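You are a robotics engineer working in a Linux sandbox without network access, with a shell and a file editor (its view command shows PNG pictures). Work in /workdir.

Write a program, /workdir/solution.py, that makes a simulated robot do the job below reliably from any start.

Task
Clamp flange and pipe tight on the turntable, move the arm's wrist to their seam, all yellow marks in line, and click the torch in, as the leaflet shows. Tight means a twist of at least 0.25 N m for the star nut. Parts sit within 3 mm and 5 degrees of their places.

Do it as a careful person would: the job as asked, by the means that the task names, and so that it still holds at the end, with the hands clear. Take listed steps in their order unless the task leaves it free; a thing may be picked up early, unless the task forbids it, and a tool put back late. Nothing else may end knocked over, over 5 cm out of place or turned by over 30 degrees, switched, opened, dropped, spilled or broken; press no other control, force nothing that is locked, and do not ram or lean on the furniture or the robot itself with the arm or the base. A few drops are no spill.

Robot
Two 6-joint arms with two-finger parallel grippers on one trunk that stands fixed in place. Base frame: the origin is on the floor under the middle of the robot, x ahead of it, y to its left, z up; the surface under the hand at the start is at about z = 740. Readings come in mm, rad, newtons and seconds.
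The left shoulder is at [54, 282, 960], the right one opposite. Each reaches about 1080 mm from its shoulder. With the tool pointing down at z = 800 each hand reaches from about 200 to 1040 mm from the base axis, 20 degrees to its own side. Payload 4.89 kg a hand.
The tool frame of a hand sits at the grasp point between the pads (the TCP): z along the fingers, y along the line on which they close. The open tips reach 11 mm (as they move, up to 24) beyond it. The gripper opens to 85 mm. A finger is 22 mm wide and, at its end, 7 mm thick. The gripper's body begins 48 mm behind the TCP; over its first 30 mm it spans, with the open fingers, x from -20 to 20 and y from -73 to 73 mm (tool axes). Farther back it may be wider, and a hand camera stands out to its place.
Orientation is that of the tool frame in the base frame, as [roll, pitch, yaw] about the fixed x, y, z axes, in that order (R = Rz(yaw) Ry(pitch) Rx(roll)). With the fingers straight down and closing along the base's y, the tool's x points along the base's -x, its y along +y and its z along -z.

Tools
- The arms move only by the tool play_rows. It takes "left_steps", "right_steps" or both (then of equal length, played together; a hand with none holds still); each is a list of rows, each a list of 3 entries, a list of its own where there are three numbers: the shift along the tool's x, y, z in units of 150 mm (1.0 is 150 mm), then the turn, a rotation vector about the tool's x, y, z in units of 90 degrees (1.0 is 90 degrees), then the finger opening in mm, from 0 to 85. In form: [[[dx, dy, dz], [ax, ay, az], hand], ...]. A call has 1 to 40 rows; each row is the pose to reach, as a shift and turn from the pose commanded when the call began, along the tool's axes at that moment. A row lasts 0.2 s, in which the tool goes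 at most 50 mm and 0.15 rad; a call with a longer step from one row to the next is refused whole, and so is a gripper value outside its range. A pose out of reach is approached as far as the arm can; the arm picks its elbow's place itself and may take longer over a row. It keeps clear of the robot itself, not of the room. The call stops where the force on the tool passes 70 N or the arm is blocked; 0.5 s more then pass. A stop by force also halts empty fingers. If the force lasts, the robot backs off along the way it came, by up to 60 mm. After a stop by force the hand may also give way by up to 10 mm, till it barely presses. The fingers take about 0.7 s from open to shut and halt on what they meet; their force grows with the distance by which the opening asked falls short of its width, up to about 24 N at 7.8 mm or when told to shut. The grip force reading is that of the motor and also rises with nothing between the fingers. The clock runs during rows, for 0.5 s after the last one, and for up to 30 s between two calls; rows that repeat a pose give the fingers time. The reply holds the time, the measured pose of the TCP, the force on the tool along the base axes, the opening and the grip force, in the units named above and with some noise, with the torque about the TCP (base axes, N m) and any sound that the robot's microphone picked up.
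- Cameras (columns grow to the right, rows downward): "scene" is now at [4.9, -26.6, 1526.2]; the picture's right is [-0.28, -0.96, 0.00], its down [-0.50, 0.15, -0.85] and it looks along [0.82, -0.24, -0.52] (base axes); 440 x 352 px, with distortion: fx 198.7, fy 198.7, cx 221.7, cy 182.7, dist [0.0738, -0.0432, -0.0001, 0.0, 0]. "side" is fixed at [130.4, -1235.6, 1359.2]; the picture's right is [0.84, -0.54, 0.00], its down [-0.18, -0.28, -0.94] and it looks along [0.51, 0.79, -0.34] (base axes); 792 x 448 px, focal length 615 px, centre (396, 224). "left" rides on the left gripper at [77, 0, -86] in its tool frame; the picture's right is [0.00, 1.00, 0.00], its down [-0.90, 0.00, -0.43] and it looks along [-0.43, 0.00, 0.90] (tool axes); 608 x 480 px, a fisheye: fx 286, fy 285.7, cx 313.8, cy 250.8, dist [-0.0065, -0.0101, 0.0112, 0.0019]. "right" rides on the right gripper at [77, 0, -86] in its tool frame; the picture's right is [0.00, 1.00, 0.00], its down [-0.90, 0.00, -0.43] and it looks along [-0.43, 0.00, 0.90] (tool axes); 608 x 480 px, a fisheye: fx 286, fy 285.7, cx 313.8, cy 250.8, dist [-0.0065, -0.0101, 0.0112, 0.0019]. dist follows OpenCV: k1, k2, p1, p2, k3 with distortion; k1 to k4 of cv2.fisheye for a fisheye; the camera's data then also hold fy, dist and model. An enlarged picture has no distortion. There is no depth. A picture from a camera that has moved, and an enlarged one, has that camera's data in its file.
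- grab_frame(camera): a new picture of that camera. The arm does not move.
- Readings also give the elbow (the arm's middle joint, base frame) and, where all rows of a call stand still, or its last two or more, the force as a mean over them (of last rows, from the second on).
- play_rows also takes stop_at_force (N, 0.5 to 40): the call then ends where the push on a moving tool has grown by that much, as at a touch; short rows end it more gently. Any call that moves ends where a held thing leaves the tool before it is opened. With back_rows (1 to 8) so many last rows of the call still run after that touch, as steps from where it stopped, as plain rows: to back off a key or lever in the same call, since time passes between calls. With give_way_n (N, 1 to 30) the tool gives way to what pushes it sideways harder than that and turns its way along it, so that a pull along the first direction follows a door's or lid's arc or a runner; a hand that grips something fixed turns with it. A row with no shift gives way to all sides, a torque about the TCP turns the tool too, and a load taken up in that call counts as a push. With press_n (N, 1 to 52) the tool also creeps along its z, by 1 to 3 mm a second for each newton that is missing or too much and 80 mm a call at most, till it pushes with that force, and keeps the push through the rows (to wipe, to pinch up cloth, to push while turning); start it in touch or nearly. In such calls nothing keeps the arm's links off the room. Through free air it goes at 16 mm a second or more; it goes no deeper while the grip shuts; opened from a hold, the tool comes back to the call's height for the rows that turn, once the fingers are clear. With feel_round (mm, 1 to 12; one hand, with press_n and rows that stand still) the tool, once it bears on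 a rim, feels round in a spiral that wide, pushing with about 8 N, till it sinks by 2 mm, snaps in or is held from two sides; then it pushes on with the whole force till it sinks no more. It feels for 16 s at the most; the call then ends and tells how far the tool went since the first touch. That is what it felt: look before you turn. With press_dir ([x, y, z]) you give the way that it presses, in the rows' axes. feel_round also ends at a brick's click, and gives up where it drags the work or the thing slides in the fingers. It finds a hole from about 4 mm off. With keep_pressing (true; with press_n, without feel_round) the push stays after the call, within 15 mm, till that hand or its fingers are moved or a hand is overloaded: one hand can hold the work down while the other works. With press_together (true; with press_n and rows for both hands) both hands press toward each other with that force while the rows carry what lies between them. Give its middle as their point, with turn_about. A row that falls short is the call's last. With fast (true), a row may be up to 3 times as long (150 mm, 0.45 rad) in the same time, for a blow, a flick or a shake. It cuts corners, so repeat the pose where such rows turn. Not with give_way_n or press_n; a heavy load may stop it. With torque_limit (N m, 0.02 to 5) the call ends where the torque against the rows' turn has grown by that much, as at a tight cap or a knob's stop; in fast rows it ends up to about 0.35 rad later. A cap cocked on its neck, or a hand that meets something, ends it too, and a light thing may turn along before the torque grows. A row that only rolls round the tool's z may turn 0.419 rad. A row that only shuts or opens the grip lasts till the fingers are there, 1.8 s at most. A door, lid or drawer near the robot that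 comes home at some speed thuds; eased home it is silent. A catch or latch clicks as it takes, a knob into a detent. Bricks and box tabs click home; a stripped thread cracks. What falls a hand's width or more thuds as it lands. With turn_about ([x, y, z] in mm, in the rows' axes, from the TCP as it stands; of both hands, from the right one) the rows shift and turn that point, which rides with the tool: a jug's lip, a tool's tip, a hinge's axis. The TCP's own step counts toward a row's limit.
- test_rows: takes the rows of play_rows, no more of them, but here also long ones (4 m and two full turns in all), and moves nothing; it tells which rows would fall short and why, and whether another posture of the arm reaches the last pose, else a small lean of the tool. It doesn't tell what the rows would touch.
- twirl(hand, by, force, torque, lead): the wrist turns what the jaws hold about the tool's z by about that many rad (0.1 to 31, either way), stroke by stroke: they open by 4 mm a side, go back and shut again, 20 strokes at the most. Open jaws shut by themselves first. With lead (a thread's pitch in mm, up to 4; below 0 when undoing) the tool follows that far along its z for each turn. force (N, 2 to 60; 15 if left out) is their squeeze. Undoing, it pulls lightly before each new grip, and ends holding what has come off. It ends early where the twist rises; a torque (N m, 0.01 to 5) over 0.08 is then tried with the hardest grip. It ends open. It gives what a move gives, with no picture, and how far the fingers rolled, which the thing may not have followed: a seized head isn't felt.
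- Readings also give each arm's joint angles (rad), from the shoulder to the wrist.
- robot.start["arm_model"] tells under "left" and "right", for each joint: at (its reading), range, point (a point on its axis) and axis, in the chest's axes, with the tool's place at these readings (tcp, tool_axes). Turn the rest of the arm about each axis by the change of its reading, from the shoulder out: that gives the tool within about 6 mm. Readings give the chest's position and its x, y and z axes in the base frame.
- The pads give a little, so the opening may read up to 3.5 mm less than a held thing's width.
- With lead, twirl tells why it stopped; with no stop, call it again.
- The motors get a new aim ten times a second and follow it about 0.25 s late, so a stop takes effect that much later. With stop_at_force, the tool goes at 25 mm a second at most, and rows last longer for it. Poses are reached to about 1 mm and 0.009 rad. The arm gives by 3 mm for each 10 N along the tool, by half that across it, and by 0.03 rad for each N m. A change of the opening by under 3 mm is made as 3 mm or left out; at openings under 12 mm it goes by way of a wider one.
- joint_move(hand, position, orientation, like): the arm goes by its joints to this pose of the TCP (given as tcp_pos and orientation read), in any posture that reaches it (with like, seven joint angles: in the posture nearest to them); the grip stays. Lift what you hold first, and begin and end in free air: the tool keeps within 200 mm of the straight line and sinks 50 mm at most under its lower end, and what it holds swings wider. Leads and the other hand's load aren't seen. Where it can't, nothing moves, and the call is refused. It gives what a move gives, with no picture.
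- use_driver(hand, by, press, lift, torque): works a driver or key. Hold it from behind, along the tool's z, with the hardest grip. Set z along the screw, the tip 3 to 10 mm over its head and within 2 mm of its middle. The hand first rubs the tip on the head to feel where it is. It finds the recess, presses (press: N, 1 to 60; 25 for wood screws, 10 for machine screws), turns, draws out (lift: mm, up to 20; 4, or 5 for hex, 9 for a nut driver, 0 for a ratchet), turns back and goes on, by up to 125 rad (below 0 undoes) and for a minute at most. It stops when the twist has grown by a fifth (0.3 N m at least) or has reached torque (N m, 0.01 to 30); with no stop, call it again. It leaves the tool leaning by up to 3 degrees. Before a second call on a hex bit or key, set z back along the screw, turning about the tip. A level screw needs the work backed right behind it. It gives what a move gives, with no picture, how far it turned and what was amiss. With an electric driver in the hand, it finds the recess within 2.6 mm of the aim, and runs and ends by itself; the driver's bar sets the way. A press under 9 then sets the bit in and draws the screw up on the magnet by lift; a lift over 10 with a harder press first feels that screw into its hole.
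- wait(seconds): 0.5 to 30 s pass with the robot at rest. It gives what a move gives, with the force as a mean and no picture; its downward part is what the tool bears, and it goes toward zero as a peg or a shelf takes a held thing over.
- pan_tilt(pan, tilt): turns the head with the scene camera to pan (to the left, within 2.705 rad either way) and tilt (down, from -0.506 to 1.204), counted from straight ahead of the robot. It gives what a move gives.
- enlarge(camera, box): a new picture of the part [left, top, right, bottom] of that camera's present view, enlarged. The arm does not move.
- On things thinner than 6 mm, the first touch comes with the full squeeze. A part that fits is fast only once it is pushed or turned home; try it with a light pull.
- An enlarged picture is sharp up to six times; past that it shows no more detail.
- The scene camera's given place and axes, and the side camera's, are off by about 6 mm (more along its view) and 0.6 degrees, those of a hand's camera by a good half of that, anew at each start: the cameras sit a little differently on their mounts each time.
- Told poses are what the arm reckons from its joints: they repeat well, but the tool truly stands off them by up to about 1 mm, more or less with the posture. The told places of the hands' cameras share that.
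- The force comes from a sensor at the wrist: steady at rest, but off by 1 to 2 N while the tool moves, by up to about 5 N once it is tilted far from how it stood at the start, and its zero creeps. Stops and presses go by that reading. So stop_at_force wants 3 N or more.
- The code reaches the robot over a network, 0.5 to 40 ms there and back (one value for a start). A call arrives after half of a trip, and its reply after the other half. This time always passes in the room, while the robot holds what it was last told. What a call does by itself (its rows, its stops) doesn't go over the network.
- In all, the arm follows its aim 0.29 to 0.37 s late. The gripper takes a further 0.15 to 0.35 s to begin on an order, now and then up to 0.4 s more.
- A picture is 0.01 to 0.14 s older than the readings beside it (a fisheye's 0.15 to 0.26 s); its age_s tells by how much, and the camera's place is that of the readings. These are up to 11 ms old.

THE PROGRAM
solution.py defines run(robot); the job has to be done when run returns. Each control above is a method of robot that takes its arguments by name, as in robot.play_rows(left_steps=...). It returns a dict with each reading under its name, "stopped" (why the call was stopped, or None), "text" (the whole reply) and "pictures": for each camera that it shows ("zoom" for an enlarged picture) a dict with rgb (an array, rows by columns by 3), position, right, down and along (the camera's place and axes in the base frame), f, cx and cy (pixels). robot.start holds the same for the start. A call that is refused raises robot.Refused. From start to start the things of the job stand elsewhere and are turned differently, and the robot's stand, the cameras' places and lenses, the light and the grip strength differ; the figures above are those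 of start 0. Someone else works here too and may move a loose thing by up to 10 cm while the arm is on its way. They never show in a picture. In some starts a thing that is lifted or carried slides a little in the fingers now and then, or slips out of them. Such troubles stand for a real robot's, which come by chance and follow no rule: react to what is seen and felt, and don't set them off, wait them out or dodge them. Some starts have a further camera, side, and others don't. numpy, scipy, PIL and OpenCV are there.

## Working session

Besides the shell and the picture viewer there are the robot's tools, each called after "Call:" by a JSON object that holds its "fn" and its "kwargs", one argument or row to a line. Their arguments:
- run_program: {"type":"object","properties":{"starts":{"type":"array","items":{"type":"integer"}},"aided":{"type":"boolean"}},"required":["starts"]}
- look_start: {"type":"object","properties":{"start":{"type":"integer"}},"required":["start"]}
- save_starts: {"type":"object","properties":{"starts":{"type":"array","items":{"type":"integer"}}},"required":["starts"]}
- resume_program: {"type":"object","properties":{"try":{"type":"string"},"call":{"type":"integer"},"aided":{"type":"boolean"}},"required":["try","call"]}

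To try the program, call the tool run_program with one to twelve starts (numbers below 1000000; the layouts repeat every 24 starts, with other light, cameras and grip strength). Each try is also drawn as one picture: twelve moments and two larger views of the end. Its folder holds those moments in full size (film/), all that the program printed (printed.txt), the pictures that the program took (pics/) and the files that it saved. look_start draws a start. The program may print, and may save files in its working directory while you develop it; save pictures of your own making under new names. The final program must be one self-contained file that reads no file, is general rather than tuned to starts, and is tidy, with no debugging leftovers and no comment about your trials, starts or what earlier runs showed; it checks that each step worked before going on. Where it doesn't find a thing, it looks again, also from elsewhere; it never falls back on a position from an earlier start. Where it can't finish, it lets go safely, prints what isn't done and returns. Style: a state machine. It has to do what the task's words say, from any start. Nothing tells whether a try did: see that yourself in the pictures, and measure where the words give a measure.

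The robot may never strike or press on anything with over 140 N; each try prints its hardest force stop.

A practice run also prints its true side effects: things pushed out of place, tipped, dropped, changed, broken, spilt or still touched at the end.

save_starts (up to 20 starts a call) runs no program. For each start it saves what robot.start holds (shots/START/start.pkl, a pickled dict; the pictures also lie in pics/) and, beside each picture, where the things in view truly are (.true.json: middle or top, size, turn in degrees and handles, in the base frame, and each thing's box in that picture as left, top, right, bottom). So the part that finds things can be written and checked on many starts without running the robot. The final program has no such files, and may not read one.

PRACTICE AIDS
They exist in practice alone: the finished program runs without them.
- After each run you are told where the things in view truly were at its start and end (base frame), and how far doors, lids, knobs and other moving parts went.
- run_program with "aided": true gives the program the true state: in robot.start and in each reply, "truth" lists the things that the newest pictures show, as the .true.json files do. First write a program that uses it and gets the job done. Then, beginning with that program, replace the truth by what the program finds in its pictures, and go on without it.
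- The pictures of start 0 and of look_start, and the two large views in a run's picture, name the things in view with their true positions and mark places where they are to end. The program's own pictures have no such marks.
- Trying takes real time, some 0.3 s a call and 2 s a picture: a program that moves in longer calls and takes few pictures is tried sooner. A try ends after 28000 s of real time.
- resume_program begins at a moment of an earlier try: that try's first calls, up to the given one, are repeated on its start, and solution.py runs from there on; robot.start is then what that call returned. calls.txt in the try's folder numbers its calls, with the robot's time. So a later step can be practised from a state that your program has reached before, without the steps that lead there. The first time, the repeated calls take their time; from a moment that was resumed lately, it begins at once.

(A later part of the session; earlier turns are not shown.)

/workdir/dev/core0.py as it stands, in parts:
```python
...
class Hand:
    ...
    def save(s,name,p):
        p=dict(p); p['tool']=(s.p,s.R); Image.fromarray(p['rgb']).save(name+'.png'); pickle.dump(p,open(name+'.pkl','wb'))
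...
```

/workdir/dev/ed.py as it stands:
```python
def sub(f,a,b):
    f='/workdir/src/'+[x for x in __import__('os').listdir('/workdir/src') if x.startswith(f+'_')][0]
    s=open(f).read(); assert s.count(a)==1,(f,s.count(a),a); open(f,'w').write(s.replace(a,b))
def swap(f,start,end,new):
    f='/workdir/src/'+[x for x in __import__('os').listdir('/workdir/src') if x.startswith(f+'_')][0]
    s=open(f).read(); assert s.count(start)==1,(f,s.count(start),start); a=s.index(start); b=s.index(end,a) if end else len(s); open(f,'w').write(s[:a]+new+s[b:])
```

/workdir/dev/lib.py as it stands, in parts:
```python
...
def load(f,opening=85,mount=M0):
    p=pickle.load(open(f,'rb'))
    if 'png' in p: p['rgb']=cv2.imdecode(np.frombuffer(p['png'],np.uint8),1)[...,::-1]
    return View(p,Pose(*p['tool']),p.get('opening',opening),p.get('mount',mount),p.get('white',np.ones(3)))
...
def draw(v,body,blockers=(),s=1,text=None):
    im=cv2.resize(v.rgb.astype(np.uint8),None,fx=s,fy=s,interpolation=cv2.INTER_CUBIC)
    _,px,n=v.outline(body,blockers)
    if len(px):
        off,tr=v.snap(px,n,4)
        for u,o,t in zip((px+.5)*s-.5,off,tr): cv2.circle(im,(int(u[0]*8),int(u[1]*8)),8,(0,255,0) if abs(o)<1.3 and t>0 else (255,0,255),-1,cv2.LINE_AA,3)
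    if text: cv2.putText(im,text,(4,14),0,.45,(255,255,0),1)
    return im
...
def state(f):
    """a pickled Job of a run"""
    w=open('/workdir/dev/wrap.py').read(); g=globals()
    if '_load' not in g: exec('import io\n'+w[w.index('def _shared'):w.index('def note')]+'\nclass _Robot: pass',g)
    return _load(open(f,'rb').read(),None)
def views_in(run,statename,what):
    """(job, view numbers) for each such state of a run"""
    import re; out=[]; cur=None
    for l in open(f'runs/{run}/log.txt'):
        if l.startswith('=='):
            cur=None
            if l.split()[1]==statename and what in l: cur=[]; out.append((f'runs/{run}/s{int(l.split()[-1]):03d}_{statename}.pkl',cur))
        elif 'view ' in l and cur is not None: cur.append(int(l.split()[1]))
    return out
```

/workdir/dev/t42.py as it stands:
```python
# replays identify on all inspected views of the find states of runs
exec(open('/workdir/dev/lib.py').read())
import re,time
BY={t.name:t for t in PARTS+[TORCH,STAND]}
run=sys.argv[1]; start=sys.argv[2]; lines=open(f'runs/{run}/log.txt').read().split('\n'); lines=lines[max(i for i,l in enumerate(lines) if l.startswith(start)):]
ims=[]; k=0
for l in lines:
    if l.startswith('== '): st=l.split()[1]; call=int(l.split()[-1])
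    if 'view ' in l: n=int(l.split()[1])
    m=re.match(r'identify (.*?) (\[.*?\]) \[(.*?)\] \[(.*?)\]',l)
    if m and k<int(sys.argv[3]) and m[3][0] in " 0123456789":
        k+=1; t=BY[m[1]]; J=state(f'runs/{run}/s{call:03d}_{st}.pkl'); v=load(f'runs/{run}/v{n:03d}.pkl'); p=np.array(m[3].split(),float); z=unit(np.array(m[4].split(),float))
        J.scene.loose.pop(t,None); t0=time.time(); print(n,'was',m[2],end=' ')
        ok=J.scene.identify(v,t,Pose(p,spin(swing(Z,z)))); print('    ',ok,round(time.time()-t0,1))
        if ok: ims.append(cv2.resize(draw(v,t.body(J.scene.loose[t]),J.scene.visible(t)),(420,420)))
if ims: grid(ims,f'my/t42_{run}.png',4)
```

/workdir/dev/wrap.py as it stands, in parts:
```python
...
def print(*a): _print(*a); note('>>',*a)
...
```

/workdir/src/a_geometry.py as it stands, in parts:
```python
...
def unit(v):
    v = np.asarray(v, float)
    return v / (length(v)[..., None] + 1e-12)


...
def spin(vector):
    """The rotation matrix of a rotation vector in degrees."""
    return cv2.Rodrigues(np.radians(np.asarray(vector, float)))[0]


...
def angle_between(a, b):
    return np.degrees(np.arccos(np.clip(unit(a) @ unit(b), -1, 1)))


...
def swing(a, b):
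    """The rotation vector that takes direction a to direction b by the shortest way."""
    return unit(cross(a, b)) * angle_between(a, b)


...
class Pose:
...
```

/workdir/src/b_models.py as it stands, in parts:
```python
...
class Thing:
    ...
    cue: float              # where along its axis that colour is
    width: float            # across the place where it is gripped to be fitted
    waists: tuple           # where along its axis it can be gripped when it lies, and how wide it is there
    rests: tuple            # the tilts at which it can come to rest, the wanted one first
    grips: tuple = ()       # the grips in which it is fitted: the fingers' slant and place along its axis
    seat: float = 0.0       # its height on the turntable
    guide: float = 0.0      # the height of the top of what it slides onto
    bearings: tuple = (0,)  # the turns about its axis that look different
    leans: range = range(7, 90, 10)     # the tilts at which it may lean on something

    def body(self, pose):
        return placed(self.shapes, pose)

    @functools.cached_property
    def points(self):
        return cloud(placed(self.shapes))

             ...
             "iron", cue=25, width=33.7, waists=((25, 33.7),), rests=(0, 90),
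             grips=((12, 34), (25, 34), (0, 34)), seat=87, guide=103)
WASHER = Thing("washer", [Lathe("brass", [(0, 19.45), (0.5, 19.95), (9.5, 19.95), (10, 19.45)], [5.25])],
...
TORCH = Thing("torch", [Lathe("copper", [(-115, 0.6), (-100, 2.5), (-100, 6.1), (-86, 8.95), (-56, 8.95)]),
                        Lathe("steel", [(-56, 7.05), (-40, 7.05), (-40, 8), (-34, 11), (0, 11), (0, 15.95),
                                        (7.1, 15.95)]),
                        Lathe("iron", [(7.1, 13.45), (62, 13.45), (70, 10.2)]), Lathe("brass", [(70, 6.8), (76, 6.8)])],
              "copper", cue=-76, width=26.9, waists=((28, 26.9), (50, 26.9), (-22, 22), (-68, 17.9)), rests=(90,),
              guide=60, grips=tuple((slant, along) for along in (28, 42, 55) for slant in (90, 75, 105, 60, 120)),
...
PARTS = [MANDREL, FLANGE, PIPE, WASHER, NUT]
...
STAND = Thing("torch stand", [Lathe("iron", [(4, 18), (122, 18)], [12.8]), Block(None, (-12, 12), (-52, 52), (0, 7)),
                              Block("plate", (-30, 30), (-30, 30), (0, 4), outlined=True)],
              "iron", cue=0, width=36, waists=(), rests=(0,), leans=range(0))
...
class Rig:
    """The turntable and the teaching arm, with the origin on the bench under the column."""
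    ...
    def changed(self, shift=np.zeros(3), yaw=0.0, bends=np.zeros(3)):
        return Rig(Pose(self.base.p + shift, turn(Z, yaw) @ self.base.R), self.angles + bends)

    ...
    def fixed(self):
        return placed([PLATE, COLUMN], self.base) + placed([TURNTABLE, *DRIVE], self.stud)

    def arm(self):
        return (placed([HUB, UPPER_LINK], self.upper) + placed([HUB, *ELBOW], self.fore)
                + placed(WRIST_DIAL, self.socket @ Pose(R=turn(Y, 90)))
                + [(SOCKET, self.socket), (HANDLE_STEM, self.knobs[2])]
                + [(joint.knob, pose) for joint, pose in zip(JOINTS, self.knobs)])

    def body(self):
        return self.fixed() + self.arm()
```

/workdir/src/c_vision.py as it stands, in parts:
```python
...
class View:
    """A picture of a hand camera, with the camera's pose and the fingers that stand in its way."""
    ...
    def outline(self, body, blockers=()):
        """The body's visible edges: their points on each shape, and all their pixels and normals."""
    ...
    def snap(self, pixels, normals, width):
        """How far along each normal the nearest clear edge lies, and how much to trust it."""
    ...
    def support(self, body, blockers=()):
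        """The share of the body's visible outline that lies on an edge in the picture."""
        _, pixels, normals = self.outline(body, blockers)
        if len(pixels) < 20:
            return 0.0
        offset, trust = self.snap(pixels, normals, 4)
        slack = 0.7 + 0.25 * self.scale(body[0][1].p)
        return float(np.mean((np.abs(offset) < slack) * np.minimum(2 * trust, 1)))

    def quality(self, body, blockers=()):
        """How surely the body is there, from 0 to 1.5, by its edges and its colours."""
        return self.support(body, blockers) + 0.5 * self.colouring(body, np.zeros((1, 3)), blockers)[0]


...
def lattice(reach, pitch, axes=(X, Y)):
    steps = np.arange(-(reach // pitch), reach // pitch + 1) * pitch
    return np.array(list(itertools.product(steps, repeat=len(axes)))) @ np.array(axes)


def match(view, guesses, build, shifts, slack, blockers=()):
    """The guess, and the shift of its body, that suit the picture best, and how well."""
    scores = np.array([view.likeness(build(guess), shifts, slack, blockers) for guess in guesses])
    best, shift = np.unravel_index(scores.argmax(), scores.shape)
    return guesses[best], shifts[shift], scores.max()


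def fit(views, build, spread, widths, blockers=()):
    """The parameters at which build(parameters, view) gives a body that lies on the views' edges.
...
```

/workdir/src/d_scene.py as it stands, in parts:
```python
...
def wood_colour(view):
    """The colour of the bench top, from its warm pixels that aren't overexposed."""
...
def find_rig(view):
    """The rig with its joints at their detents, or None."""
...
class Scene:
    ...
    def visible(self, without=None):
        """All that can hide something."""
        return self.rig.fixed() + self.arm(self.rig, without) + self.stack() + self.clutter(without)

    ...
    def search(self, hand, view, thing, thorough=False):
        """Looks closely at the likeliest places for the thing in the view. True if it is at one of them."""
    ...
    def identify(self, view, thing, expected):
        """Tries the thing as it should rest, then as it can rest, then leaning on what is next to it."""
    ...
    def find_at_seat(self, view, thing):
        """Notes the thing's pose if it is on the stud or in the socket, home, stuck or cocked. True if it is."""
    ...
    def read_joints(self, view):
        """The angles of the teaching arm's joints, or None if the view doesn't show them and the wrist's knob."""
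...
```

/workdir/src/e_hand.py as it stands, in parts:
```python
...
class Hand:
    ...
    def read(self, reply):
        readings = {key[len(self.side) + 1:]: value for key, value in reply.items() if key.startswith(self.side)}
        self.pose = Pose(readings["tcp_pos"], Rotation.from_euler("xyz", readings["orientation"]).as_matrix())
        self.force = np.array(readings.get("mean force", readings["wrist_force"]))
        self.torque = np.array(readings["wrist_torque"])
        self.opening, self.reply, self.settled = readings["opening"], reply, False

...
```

```bash
cd /workdir && export OMP_NUM_THREADS=1 && python - <<'E'
exec(open('dev/ed.py').read())
sub('b','grips=((12, 34), (25, 34), (0, 34)), seat=87, guide=103)','grips=((12, 34), (25, 34), (0, 34)), seat=87, guide=103, leans=(7, 17, 73, 83))')
sub('b','    leans: range = range(7, 90, 10)     # the tilts at which it may lean on something','    leans: tuple = tuple(range(7, 90, 10))      # the tilts at which it may lean on something')
E
grep -n "leans" src/b_models.py
(python dev/t42.py 021_start0 "DROP star" 6; python dev/t42.py 021_start6 "DROP star" 6) > my/a.txt 2>&1 & cd /workdir; export OMP_NUM_THREADS=1; (python dev/t42.py 021_start7 "DROP pipe" 20) > my/b.txt 2>&1; wait; cat my/a.txt my/b.txt
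```

```text
47:    leans: tuple = tuple(range(7, 90, 10))      # the tilts at which it may lean on something
74:                grips=((25, 29), (12, 39), (0, 39)), seat=67, guide=STUD_TOP, leans=range(7, 180, 10))
80:             grips=((12, 34), (25, 34), (0, 34)), seat=87, guide=103, leans=(7, 17, 73, 83))
87:            grips=((0, 21),), seat=147, guide=STUD_TOP, bearings=(0, 10, 20, 30, 40, 50), leans=range(7, 180, 10))
94:              leans=range(65, 120, 10))
100:              "iron", cue=0, width=36, waists=(), rests=(0,), leans=range(0))
230 was [0.7, 0.74, 0.81, 0.66] identify star nut [1.09] [748.62 206.03 748.99] [ 0.74 -0.38  0.55]
     True 1.9
235 was [0.77, 0.72, 0.8, 0.64] identify star nut [1.04] [748.37 204.01 749.68] [ 0.76 -0.37  0.54]
     True 2.0
240 was [0.65, 0.93, 0.74, 0.63] identify star nut [1.27] [747.88 206.63 749.95] [ 0.77 -0.37  0.53]
     True 0.7
244 was [0.78, 0.81, 0.84, 0.68] identify star nut [1.24] [747.51 206.15 749.77] [ 0.77 -0.36  0.53]
     True 1.9
255 was [0.78, 0.77, 0.8, 0.66] identify star nut [1.02] [748.69 204.01 749.8 ] [ 0.76 -0.35  0.54]
     True 2.0
260 was [0.81, 1.24, 0.78, 0.69] identify star nut [1.22] [747.78 207.47 749.91] [ 0.77 -0.37  0.53]
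     True 1.5
212 was [1.17, 0.78, 0.82, 0.91] identify star nut [1.1] [726.42 -47.8  740.  ] [-0.  0.  1.]
     True 18.5
215 was [0.93, 0.7, 0.77, 0.85] identify star nut [1.25] [726.66 -48.56 772.91] [ 0.26 -0.02 -0.97]
     True 18.4
217 was [0.88, 0.73, 0.81, 0.83] identify star nut [1.29] [726.56 -49.1  772.9 ] [ 0.27  0.01 -0.96]
     True 17.7
222 was [0.93, 0.91, 0.79, 0.82] identify star nut [1.07] [726.26 -48.31 773.53] [ 0.25 -0.   -0.97]
     True 15.8
227 was [0.88, 0.8, 0.94, 0.8] identify star nut [1.07] [726.62 -46.71 773.62] [ 0.26  0.   -0.97]
     True 15.3
231 was [0.98, 0.9, 0.81, 0.78] identify star nut [1.06] [726.33 -47.4  773.51] [ 0.25 -0.   -0.97]
     True 15.5
129 was [0.55, 0.5] identify pipe [0.95] none at [901.3 -28.4 748. ]
     False 1.8
130 was [0.73, 0.54] identify pipe [0.95] none at [901.2 -28.5 748. ]
     False 1.8
131 was [0.76, 0.51] identify pipe [0.99] [924.23 -45.02 765.03] [-0.    1.    0.02]
     True 1.8
136 was [0.72, 0.84] identify pipe [0.95] none at [ 857.4 -427.6  740. ]
     False 1.1
137 was [0.15, 0.51] identify pipe [0.95] none at [ 927.7 -266.   748. ]
     False 1.4
138 was [0.53, 0.52] identify pipe [0.95] none at [579.1 355.  740. ]
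     False 0.3
143 was [0.5, 0.64] identify pipe [1.13] [809.59  40.18 756.79] [-0.11  0.99  0.  ]
     True 0.3
144 was [0.74, 0.75] identify pipe [0.95] none at [ 925.  -319.3  748. ]
     False 1.4
145 was [0.76, 0.63] identify pipe [0.95] none at [ 902.2 -328.9  748. ]
     False 1.8
149 was [0.46, 0.62] identify pipe [0.95] none at [806.4  63.9 740. ]
     False 0.3
150 was [0.67, 0.73] identify pipe [0.95] none at [ 855.35 -433.06  740.  ]
     False 1.0
151 was [0.61, 0.48] identify pipe [0.95] none at [896.9 -41.7 748. ]
     False 1.2
155 was [0.63, 0.65] identify pipe [0.95] none at [ 931.8 -322.2  748. ]
     False 1.5
156 was [0.73, 0.47] identify pipe [0.95] none at [ 810.2 -157.9  748. ]
     False 1.5
157 was [0.55, 0.57] identify pipe [0.95] none at [ 769.18 -327.8   748.  ]
     False 1.6
165 was [0.67, 0.81] identify pipe [0.95] none at [ 856.8 -428.4  740. ]
     False 1.0
166 was [0.24, 0.53] identify pipe [0.95] none at [ 927.2 -265.5  748. ]
     False 1.5
167 was [0.52, 1.13] identify pipe [1.13] [805.73  89.61 756.44] [ 0.11 -0.99 -0.  ]
     True 0.3
171 was [0.46, 1.19] identify pipe [1.2] [803.47  87.9  756.68] [ 0.11 -0.99 -0.01]
     True 0.4
183 was [1.47, 0.68] identify pipe [1.47] [780.07  79.45 739.97] [-0.  0.  1.]
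     True 0.1
```

View /workdir/my/t42_021_start7.png

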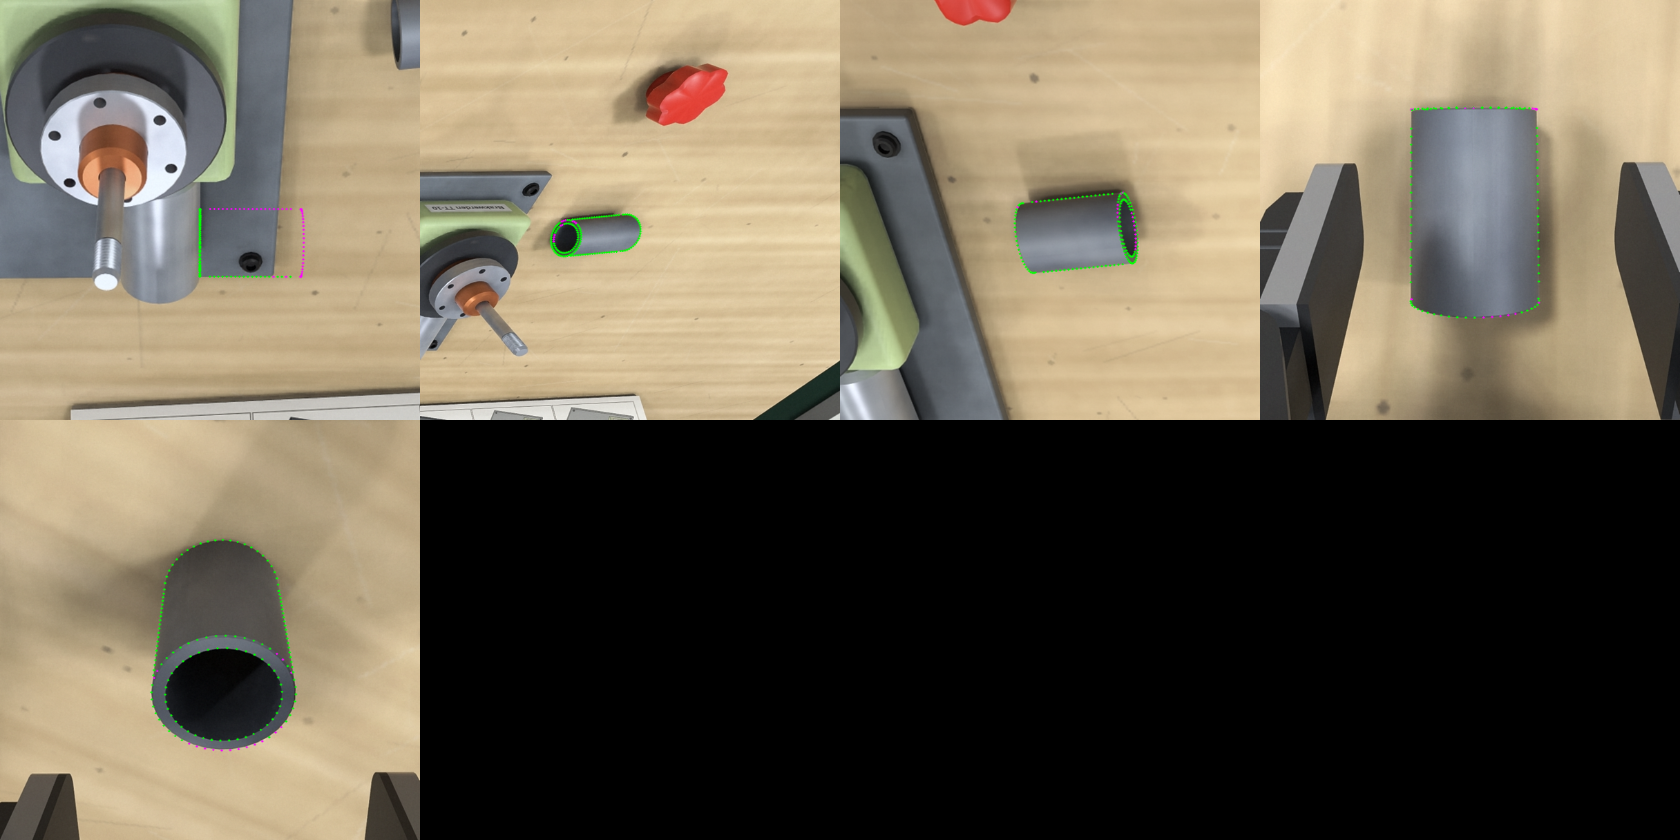

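```bash
cd /workdir && export OMP_NUM_THREADS=1 && cat > dev/t47.py <<'E'
# old against length-weighted support on the recorded sightings
exec(open('/workdir/dev/lib.py').read())
import re,time
BY={t.name:t for t in PARTS+[TORCH,STAND]}
old=View.support
def new(self, body, blockers=()):
    _, pixels, normals = self.outline(body, blockers)
    if len(pixels) < 20: return 0.0
    offset, trust = self.snap(pixels, normals, 4)
    scale = self.scale(body[0][1].p)
    _, cells, crowds = np.unique(pixels // (3 * scale), axis=0, return_inverse=True, return_counts=True)
    return float(np.average((np.abs(offset) < 0.7 + 0.25 * scale) * np.minimum(2 * trust, 1), weights=1 / crowds[cells.ravel()]))
note=lambda *a:None
for run in sys.argv[1:]:
    call=None
    for l in open(f'runs/{run}/log.txt'):
        if l.startswith('== '): st=l.split()[1]; call=int(l.split()[-1])
        if 'view ' in l: n=int(l.split()[1])
        m=re.match(r'identify (.*?) (\[.*?\]) \[(.*?)\] \[(.*?)\]',l)
        s=re.match(r'at seat (.*?) ([\d.]+) \[(.*?)\] \[(.*?)\]',l)
        if not (m or s) or not os.path.exists(f'runs/{run}/s{call:03d}_{st}.pkl'): continue
        J=state(f'runs/{run}/s{call:03d}_{st}.pkl'); v=load(f'runs/{run}/v{n:03d}.pkl'); t=BY[(m or s)[1]]; J.scene.loose.pop(t,None)
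        if m:
            if max(eval(m[2]))<0.9: continue
            p=np.array(m[3].split(),float); z=unit(np.array(m[4].split(),float)); ok=J.scene.identify(v,t,Pose(p,spin(swing(Z,z))))
        else:
            if float(s[2])<0.9: continue
            ok=J.scene.find_at_seat(v,t)
        if ok:
            b=t.body(J.scene.loose[t]); bl=J.scene.visible(t); o,w=old(v,b,bl),new(v,b,bl); q=v.quality(b,bl)
            print(run,n,'id' if m else 'seat',t.name.replace(' ','_'),'%.2f %.2f %+.2f'%(q,q-o+w,w-o),'tilt %.0f'%angle_between(J.scene.loose[t].z,Z),flush=True)
E
(timeout 550 python dev/t47.py 020_start20 020_start21 020_start22 020_start23 021_start2 021_start9 021_start10 > my/a.txt 2>&1 &  timeout 550 python dev/t47.py 021_start7 020_start25 020_start26 020_start29 021_start11 021_start8 > my/b.txt 2>&1; wait); cat my/a.txt my/b.txt | wc -l;  cat my/a.txt my/b.txt | sort -k6 -n | head -40; cat my/a.txt my/b.txt | awk '{k=$3" "$4; s[k]+=$7; n[k]++; if(!(k in m)||$7<m[k])m[k]=$7} END{for(k in s)print k,n[k],s[k]/n[k],m[k]}' | sort
```

```text
311
021_start7 265 id star_nut 1.09 1.05 -0.04 tilt 57
021_start7 268 id star_nut 1.09 1.06 -0.03 tilt 56
021_start8 121 id flange 1.04 1.06 +0.02 tilt 0
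021_start8 42 id flange 1.05 1.06 +0.01 tilt 0
020_start20 42 id flange 1.06 1.07 +0.01 tilt 0
021_start9 154 id pipe 1.23 1.07 -0.16 tilt 91
021_start8 88 id flange 1.08 1.10 +0.02 tilt 0
020_start29 42 id flange 1.11 1.12 +0.01 tilt 0
021_start11 104 id flange 1.09 1.12 +0.03 tilt 0
021_start10 125 id pipe 1.23 1.13 -0.10 tilt 89
020_start22 64 id flange 1.12 1.14 +0.02 tilt 0
021_start2 181 id washer 1.16 1.15 -0.01 tilt 0
020_start25 42 id flange 1.16 1.16 -0.01 tilt 0
020_start21 42 id flange 1.15 1.17 +0.02 tilt 0
021_start10 154 id pipe 1.24 1.18 -0.06 tilt 91
020_start22 48 id mandrel 1.19 1.19 +0.00 tilt 0
021_start10 160 id pipe 1.27 1.19 -0.07 tilt 91
021_start7 251 id star_nut 1.24 1.21 -0.02 tilt 180
021_start8 76 seat mandrel 1.24 1.21 -0.03 tilt 0
020_start20 48 id mandrel 1.23 1.23 -0.00 tilt 0
020_start23 42 id flange 1.23 1.23 +0.00 tilt 0
020_start26 214 seat torch 1.22 1.23 +0.00 tilt 45
020_start25 187 id torch 1.21 1.24 +0.03 tilt 90
021_start10 91 id flange 1.22 1.24 +0.02 tilt 0
021_start7 248 id star_nut 1.26 1.24 -0.02 tilt 180
020_start21 61 seat mandrel 1.26 1.25 -0.01 tilt 0
020_start23 109 seat washer 1.24 1.25 +0.01 tilt 0
020_start26 44 id washer 1.24 1.25 +0.01 tilt 0
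021_start10 165 id pipe 1.31 1.25 -0.06 tilt 90
021_start2 97 id flange 1.24 1.25 +0.01 tilt 0
021_start7 167 id pipe 1.23 1.25 +0.02 tilt 90
020_start21 64 id flange 1.26 1.26 +0.00 tilt 0
020_start23 199 seat torch 1.25 1.26 +0.01 tilt 45
020_start25 64 id flange 1.25 1.26 +0.00 tilt 0
021_start10 42 id flange 1.23 1.26 +0.04 tilt 0
021_start10 76 seat mandrel 1.26 1.26 -0.00 tilt 0
021_start2 42 id flange 1.24 1.26 +0.03 tilt 0
021_start8 111 id flange 1.25 1.26 +0.01 tilt 0
021_start8 63 id mandrel 1.30 1.26 -0.04 tilt 0
021_start8 79 id flange 1.26 1.26 +0.00 tilt 0
id flange 43 0.0139535 -0.01
id mandrel 38 0.00447368 -0.04
id pipe 49 -0.00673469 -0.16
id star_nut 33 0.00454545 -0.04
id torch 25 0.0244 -0.02
id torch_stand 11 0.00545455 -0.01
id washer 39 0.00948718 -0.05
seat flange 15 0.0213333 +0.00
seat mandrel 13 -0.00461538 -0.03
seat pipe 11 3.15404e-19 -0.02
seat star_nut 8 0.0075 +0.00
seat torch 16 0.01375 -0.01
seat washer 10 0.003 -0.01
```

```bash
cd /workdir && export OMP_NUM_THREADS=1 && python - <<'E'
exec(open('dev/ed.py').read())
swap('c','''        """The share of the body's visible outline that lies on an edge in the picture."""''','    def quality','''        """The share of the body's visible outline, by length, that lies on an edge in the picture."""
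        _, pixels, normals = self.outline(body, blockers)
        if len(pixels) < 20:
            return 0.0
        offset, trust = self.snap(pixels, normals, 4)
        scale = self.scale(body[0][1].p)
        _, cells, crowds = np.unique(pixels // (3 * scale), axis=0, return_inverse=True, return_counts=True)
        hits = (np.abs(offset) < 0.7 + 0.25 * scale) * np.minimum(2 * trust, 1)
        return float(np.average(hits, weights=1 / crowds[cells.ravel()]))

''')
E
(python dev/t42.py 021_start3 "DROP mandrel" 6; python dev/t42.py 021_start8 "DROP washer" 6; python dev/t42.py 021_start5 "DROP flange" 14) > my/a.txt 2>&1 & cd /workdir; export OMP_NUM_THREADS=1; (python dev/t42.py 021_start7 "DROP pipe" 20) > my/b.txt 2>&1; wait; cat my/a.txt my/b.txt | grep was
```

```text
63 was [0.73, 0.68, 0.56] identify mandrel [0.95] none at [ 753.5 -159.8  748. ]
68 was [0.62, 0.78, 0.59] identify mandrel [1.12] [ 748.03 -147.26  764.29] [ 0.24 -0.97 -0.02]
69 was [0.52, 0.66, 0.51] identify mandrel [0.95] none at [ 881.31 -538.2   740.  ]
74 was [0.76, 0.68, 0.5] identify mandrel [1.13] [ 748.07 -145.11  764.17] [ 0.24 -0.97 -0.03]
78 was [0.73, 0.72, 0.65] identify mandrel [1.14] [ 747.73 -146.66  764.3 ] [ 0.23 -0.97 -0.02]
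82 was [0.38, 0.28, 0.26] identify mandrel [0.95] none at [ 891.7 -552.3  740. ]
205 was [0.85, 0.8] identify washer [1.16] [784.77 -43.55 745.44] [-0.28 -0.    0.96]
210 was [0.71, 0.67] identify washer [1.06] [785.08 -42.66 745.85] [-0.29 -0.    0.96]
217 was [0.96, 1.05] identify washer [1.2] [784.46 -43.01 745.72] [-0.28 -0.    0.96]
222 was [0.87, 0.8] identify washer [1.16] [784.79 -43.57 745.43] [-0.28 -0.01  0.96]
227 was [0.72, 0.72] identify washer [1.03] [785.31 -42.79 745.19] [-0.28 -0.03  0.96]
234 was [0.96, 1.04] identify washer [1.2] [784.75 -43.65 745.72] [-0.28  0.    0.96]
91 was [0.69, 0.5] identify flange [0.95] none at [ 979.7 -760.4  740. ]
93 was [0.4, 0.56] identify flange [0.95] none at [ 752.5 -182.6  748. ]
98 was [0.0, -0.3] identify flange [0.95] none at [ 919.2 -385.6  748. ]
99 was [0.55, 0.54] identify flange [0.95] none at [ 925.5 -128.6  748. ]
100 was [0.56, 0.56] identify flange [0.95] none at [ 913.98 -161.75  748.  ]
105 was [0.83, 0.65] identify flange [0.95] none at [1007.  -637.8  740. ]
106 was [0.51, 0.49] identify flange [0.95] none at [ 773.2 -142.9  748. ]
107 was [0.51, 0.48] identify flange [0.95] none at [ 773.  -142.9  748. ]
111 was [0.63, 0.46] identify flange [0.95] none at [ 929.  -132.5  748. ]
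112 was [0.64, 0.46] identify flange [0.95] none at [ 929.  -132.3  748. ]
113 was [0.61, 0.56] identify flange [0.95] none at [ 773.5 -132.9  748. ]
117 was [0.55, 0.59] identify flange [0.95] none at [ 769.52 -439.72  748.  ]
118 was [0.59, 0.61] identify flange [0.95] none at [ 769.22 -439.62  748.  ]
119 was [0.48, 0.57] identify flange [0.95] none at [ 750.7 -196.4  748. ]
129 was [0.55, 0.5] identify pipe [0.95] none at [901.3 -28.4 748. ]
130 was [0.73, 0.54] identify pipe [0.95] none at [901.2 -28.5 748. ]
131 was [0.76, 0.51] identify pipe [0.95] none at [902.1 -28.4 748. ]
136 was [0.72, 0.84] identify pipe [0.95] none at [ 857.4 -427.6  740. ]
137 was [0.15, 0.51] identify pipe [0.95] none at [ 927.7 -266.   748. ]
138 was [0.53, 0.52] identify pipe [0.95] none at [579.1 355.  740. ]
143 was [0.5, 0.64] identify pipe [1.14] [809.59  40.18 756.79] [-0.11  0.99  0.  ]
144 was [0.74, 0.75] identify pipe [0.95] none at [ 925.  -319.3  748. ]
145 was [0.76, 0.63] identify pipe [0.95] none at [ 902.2 -328.9  748. ]
149 was [0.46, 0.62] identify pipe [0.95] none at [806.4  63.9 740. ]
150 was [0.67, 0.73] identify pipe [0.95] none at [ 855.35 -433.06  740.  ]
151 was [0.61, 0.48] identify pipe [0.95] none at [896.9 -41.7 748. ]
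155 was [0.63, 0.65] identify pipe [0.95] none at [ 931.8 -322.2  748. ]
156 was [0.73, 0.47] identify pipe [0.95] none at [ 810.2 -157.9  748. ]
157 was [0.55, 0.57] identify pipe [0.95] none at [ 769.18 -327.8   748.  ]
165 was [0.67, 0.81] identify pipe [0.95] none at [ 856.8 -428.4  740. ]
166 was [0.24, 0.53] identify pipe [0.95] none at [ 927.2 -265.5  748. ]
167 was [0.52, 1.13] identify pipe [1.15] [805.73  89.61 756.44] [ 0.11 -0.99 -0.  ]
171 was [0.46, 1.19] identify pipe [1.23] [803.47  87.9  756.68] [ 0.11 -0.99 -0.01]
183 was [1.47, 0.68] identify pipe [1.47] [780.07  79.45 739.97] [-0.  0.  1.]
```

```bash
cd /workdir && export OMP_NUM_THREADS=1 && cat dev/fake.py | head -80; grep -h "^joints" runs/020_*/log.txt | awk '{print $(NF-1), $NF}' | sort -n | awk 'NR%12==1'
```

```text
# a kinematic stand-in for the robot, with the finders replaced by the truth: exercises planner and states
exec(open('/workdir/dev/lib.py').read())
import time
class Fake:
    class Refused(Exception): pass
    def __init__(s,n):
        s.start=pickle.load(open(f'/workdir/shots/{n}/start.pkl','rb')); s.r={k:v for k,v in s.start.items()}; s.t=0; s.text=''
    def pose(s,h): return Pose(s.r[h+'_tcp_pos'],Rotation.from_euler('xyz',s.r[h+'_orientation']).as_matrix())
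    def play_rows(s,**k):
        h='left' if 'left_steps' in k else 'right'; rows=k[h+'_steps']; P=s.pose(h); last=Pose(); assert len(rows)<=40
        for d,a,g in rows:
            q=Pose(np.array(d)*150,spin(np.array(a)*90)); assert length(q.p-last.p)<=50 and angle_of(q.R.T@last.R)<8.59,(length(q.p-last.p),angle_of(q.R.T@last.R)); 
            s.t+=max(.2,length(q.p-last.p)/25 if 'stop_at_force' in k else 0); last=q; assert 0<=g<=85
            if getattr(J,h).links(P@q) is None: print('   unreachable row',h,(P@q).p,getattr(J,h).roll(P@q))
        P=P@last; s.t+=.5; s.r[h+'_tcp_pos']=P.p; s.r[h+'_orientation']=Rotation.from_matrix(P.R).as_euler('xyz'); s.r[h+'_opening']=g if g else (J.step.width if J.step in JOINTS else J.grasp.load.width)
        s.r['text']='heard: click, snap'; s.r['stopped']=None; return dict(s.r)
    def twirl(s,**k): return dict(s.r,stopped='twist')
def torch_pose(n,th):
    P=Pose(*pickle.load(open('/workdir/dev/torches.pkl','rb'))[n]); az={0:45,1:-135,3:-100,13:-90,16:60,17:20}.get(n)
    if 'flip' in sys.argv: az=(np.degrees(np.arctan2(P.z[1],P.z[0])) if az is None else az)+180
    if az is None: return P
    c=np.array(th['teaching torch']['centre']); p=TORCH.resting(on_bench(c),90,az); return p.shifted((c-p.at(TORCH.middle))*[1,1,0])
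def main(n):
    global J,find_rig,calibrate,wood_colour,note
    th=truth(n); R=Fake(n); J=Job(R); TR={NAMES[k]:true_pose(t) for k,t in th.items() if k in NAMES}; TR[TORCH]=torch_pose(n,th); rig=true_rig(th); TR[STAND]=rig.base@Pose([-50,-220,0]); log=[]
    class V: pass
    Hand.look=lambda *a:V(); Hand.look_at=lambda *a:V(); find_rig=lambda v:rig; wood_colour=lambda v:np.ones(3)
    def calibrate(h,*a,**k): h.mount=np.ones(6); return rig
    def see(sc,hand,thing,exp=None):
        if exp is not None and thing is not STAND and (length(exp.p-TR[thing].p)>20 or angle_between(exp.z,TR[thing].z)>10): TR[thing]=exp
        sc.loose[thing]=TR[thing]; return True
    Scene.inspect=see; Scene.search=lambda sc,h,v,t,thorough=False:see(sc,h,t)
    L={0:(1041,-17,2.7,19),1:(1062,87,-7,26),2:(1043,-81,0,22),3:(1031,-44,15.7,26),4:(1024,64,16.6,26),5:(1082,54,-10,23),6:(1092,12,6,18),7:(1071,87,4,24),8:(1065,79,8,24),9:(1036,-51,6,20),10:(1077,12,0,25),11:(1006,28,3,24)}.get(n,(rig.base.p[0]+130,rig.base.p[1]+360,0,20))
    Scene.find_leaflet=lambda sc,v:setattr(sc,'leaflet',Pose([L[0],L[1],740],turn(Z,L[2])@turn(Y,L[3]-90)))
    Scene.find_at_seat=lambda sc,v,t:sc.loose.__setitem__(t,sc.seat(t)) or True; Scene.read_joints=lambda sc,v:sc.rig.angles; Scene.measure_load=lambda *a:np.zeros(3)
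    def note(*a):
        if a[0]=='==':
            if a[1]=='pick': g=J.grasp; log.append(f"{a[2][:4]}:{g.hand.side[0]}{angle_between(g.pose.z,-Z):.0f}/{g.hand.roll(g.pose):.0f}/{g.opening}"+(f'@{g.load.pose.inverse().p[2]:.0f}' if J.step is TORCH else '')+(f"->{J.place.p[:2].round()}" if J.place else ''))
        elif not isinstance(a[0],str): pass
        elif a[0].startswith('!!'): log.append(str(a[1]))
        elif a[0].startswith('thread') and a[3]: log.append(f'short{a[3]:.0f}')
    if len(sys.argv)>2 and sys.argv[1]=='drop':
        rng=np.random.default_rng(n)
        for t in PARTS: TR[t]=t.resting(TR[t].p,t.rests[rng.integers(1,len(t.rests))],rng.uniform(0,360))
    t=time.time()
    try: J.run()
    except SystemExit: log.append('OK')
    print(n,f'sim {R.t:.0f} cpu {time.time()-t:.0f}',' '.join(log))
for n in sys.argv[1:]:
    if n.isdigit(): main(int(n))
0.41 1.37
0.47 1.33
0.5 1.39
0.53 1.23
0.55 1.13
0.58 0.91
0.6 0.97
0.62 1.1
0.63 1.16
0.63 1.42
0.66 1.2
0.66 1.24
0.66 1.36
0.67 1.23
0.68 1.28
0.69 1.29
0.71 1.23
0.72 1.26
0.75 1.3
```

```bash
cd /workdir && export OMP_NUM_THREADS=1 && cat > dev/t48.py <<'E'
# replays read_joints and find_rig
exec(open('/workdir/dev/lib.py').read())
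import re
for run in sys.argv[1:]:
    first=True; done=set()
    for l in open(f'runs/{run}/log.txt'):
        if l.startswith('== '): st=l.split()[1]; call=int(l.split()[-1])
        if 'view ' in l:
            n=int(l.split()[1])
            if first:
                first=False; v=load(f'runs/{run}/v{n:03d}.pkl'); v.white=wood_colour(v); r=find_rig(v); print(run,'rig',r and round(v.support(r.fixed(),r.arm()),2))
        if l.startswith('joints') and n not in done and os.path.exists(f'runs/{run}/s{call:03d}_{st}.pkl'):
            done.add(n); J=state(f'runs/{run}/s{call:03d}_{st}.pkl'); v=load(f'runs/{run}/v{n:03d}.pkl'); a=np.array(re.search(r'\[(.*?)\]',l)[1].split(),float)
            J.scene.rig=Rig(J.scene.rig.base,np.round(a/15)*15); out=[]; note=lambda *a:out.append(a[-2:]); r=J.scene.read_joints(v)
            print(run,n,st,'was',*l.split()[-2:],'now',float(out[0][0]),float(out[0][1]),r,flush=True)
E
(timeout 550 python dev/t48.py 020_start20 020_start21 020_start22 020_start23 020_start41 020_start42 > my/a.txt 2>&1 &  timeout 550 python dev/t48.py 020_start25 020_start26 020_start29 020_start30 020_start43 020_start56 > my/b.txt 2>&1; wait); cat my/a.txt my/b.txt | grep rig;  cat my/a.txt my/b.txt | grep was | sort -k8 -n | head -24;  cat my/a.txt my/b.txt | grep was | sort -k9 -n | head -8
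```

```text
020_start20 rig 0.72
020_start21 rig 0.59
020_start22 rig 0.48
020_start23 rig 0.63
020_start41 rig 0.62
020_start42 rig 0.81
020_start25 rig 0.59
020_start26 rig 0.69
020_start29 rig 0.69
020_start30 rig 0.48
020_start43 rig 0.66
020_start56 rig 0.76
020_start42 177 turn_joint was 0.41 1.37 now 0.42 1.3200000524520874 None
020_start25 169 turn_joint was 0.45 1.2 now 0.44 1.2000000476837158 None
020_start41 181 turn_joint was 0.47 1.12 now 0.45 1.149999976158142 [ 0. 90. 45.]
020_start22 179 turn_joint was 0.47 1.2 now 0.46 1.149999976158142 [ 0. 90. 45.]
020_start23 157 turn_joint was 0.47 1.33 now 0.46 1.3200000524520874 [90. 90. 45.]
020_start42 190 turn_joint was 0.48 1.38 now 0.46 1.3300000429153442 [ 0. 90. 45.]
020_start20 195 turn_joint was 0.46 1.36 now 0.47 1.3300000429153442 [ 0. 90. 45.]
020_start25 182 turn_joint was 0.5 1.11 now 0.47 1.1699999570846558 [ 0. 90. 45.]
020_start20 185 turn_joint was 0.48 1.4 now 0.48 1.3700000047683716 [90. 90. 45.]
020_start22 169 turn_joint was 0.47 1.42 now 0.48 1.3600000143051147 [90. 90. 45.]
020_start23 167 turn_joint was 0.5 1.26 now 0.48 1.2400000095367432 [ 0. 90. 45.]
020_start26 169 turn_joint was 0.5 1.37 now 0.48 1.3200000524520874 [90. 90. 45.]
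020_start26 179 turn_joint was 0.5 1.39 now 0.49 1.2999999523162842 [ 0. 90. 45.]
020_start30 180 turn_joint was 0.52 1.3 now 0.49 1.3600000143051147 [ 0. 90. 45.]
020_start22 216 check_seat was 0.51 1.16 now 0.51 1.1699999570846558 [-0. 90. 45.]
020_start30 170 turn_joint was 0.52 1.38 now 0.51 1.2899999618530273 [90. 90. 45.]
020_start41 171 turn_joint was 0.52 1.37 now 0.51 1.309999942779541 [90. 90. 45.]
020_start21 193 turn_joint was 0.53 1.0 now 0.53 1.0 [-0. 90. 45.]
020_start56 193 turn_joint was 0.53 1.26 now 0.53 1.2400000095367432 [-0. 90. 45.]
020_start42 174 turn_joint was 0.53 1.23 now 0.54 1.2599999904632568 [90. 90. 45.]
020_start56 183 turn_joint was 0.53 1.3 now 0.54 1.2699999809265137 [90. 90. 45.]
020_start21 183 turn_joint was 0.56 0.83 now 0.55 0.95 [90. 90. 45.]
020_start21 216 check_seat was 0.55 1.13 now 0.55 1.159999966621399 [-0. 90. 45.]
020_start41 204 check_seat was 0.55 1.12 now 0.55 1.090000033378601 [-0. 90. 45.]
020_start29 195 check_seat was 0.6 0.91 now 0.61 0.8999999761581421 [-0. 90. 45.]
020_start21 183 turn_joint was 0.56 0.83 now 0.55 0.95 [90. 90. 45.]
020_start29 163 turn_joint was 0.59 0.97 now 0.57 0.98 [90. 90. 45.]
020_start43 157 turn_joint was 0.6 0.97 now 0.6 0.99 [90. 90. 45.]
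020_start21 193 turn_joint was 0.53 1.0 now 0.53 1.0 [-0. 90. 45.]
020_start26 204 check_seat was 0.57 1.09 now 0.56 1.0 [ 0. 90. 45.]
020_start29 173 turn_joint was 0.58 1.0 now 0.58 1.0 [-0. 90. 45.]
020_start43 167 turn_joint was 0.57 1.0 now 0.55 1.0 [ 0. 90. 45.]
```

```bash
cd /workdir && export OMP_NUM_THREADS=1 && cat > dev/t49.py <<'E'
exec(open('/workdir/dev/lib.py').read())
import re
new=View.support
def old(self, body, blockers=()):
    _, pixels, normals = self.outline(body, blockers)
    if len(pixels) < 20: return 0.0
    offset, trust = self.snap(pixels, normals, 4)
    return float(np.mean((np.abs(offset) < 0.7 + 0.25 * self.scale(body[0][1].p)) * np.minimum(2 * trust, 1)))
ims=[]
for run in sys.argv[2:]:
    n=[int(l.split()[1]) for l in open(f'runs/{run}/log.txt') if 'view ' in l][0]
    v=load(f'runs/{run}/v{n:03d}.pkl'); v.white=wood_colour(v); View.support=lambda *a:1; r=find_rig(v)
    rng=np.random.default_rng(0); wrong=[]
    for k in range(12):
        w=r.changed(rng.uniform(-1,1,3)*[150,250,0],rng.uniform(-20,20)); w,s,_=match(v,[w],Rig.fixed,lattice(21,3),1.5); w=w.changed(s)
        x = fit([v], lambda x, _: w.changed(x * [1, 1, 0], x[2]).fixed(), [5, 5, 3], (4, 3, 2)); w=w.changed(x*[1,1,0],x[2]); wrong.append(new(v,w.fixed(),w.arm()))
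    print(run,'old %.2f new %.2f wrong max %.2f'%(old(v,r.fixed(),r.arm()),new(v,r.fixed(),r.arm()),max(wrong)),flush=True)
    if run[-2:] in('22','30'): Image.fromarray(draw(v,r.fixed(),r.arm(),2)).save(f'my/t49_{run}.png')
E
(timeout 550 python dev/t49.py a 020_start20 020_start21 020_start22 020_start23 020_start41 020_start42 021_start0 021_start2 021_start3 021_start5 > my/a.txt 2>&1 &  timeout 550 python dev/t49.py b 020_start25 020_start26 020_start29 020_start30 020_start43 020_start56 021_start6 021_start7 021_start8 021_start9 021_start10 021_start11 > my/b.txt 2>&1; wait); cat my/a.txt my/b.txt
```

```text
020_start20 old 0.69 new 0.72 wrong max 0.36
020_start21 old 0.58 new 0.59 wrong max 0.27
020_start22 old 0.51 new 0.48 wrong max 0.32
020_start23 old 0.61 new 0.63 wrong max 0.25
020_start41 old 0.61 new 0.62 wrong max 0.29
020_start42 old 0.82 new 0.81 wrong max 0.29
021_start0 old 0.71 new 0.71 wrong max 0.36
021_start2 old 0.68 new 0.68 wrong max 0.34
021_start3 old 0.67 new 0.68 wrong max 0.28
021_start5 old 0.51 new 0.48 wrong max 0.27
020_start25 old 0.57 new 0.59 wrong max 0.27
020_start26 old 0.68 new 0.69 wrong max 0.31
020_start29 old 0.66 new 0.69 wrong max 0.27
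020_start30 old 0.46 new 0.48 wrong max 0.30
020_start43 old 0.66 new 0.66 wrong max 0.28
020_start56 old 0.76 new 0.76 wrong max 0.33
021_start6 old 0.71 new 0.71 wrong max 0.30
021_start7 old 0.75 new 0.75 wrong max 0.34
021_start8 old 0.58 new 0.61 wrong max 0.30
021_start9 old 0.70 new 0.72 wrong max 0.33
021_start10 old 0.75 new 0.74 wrong max 0.28
021_start11 old 0.60 new 0.61 wrong max 0.32
```

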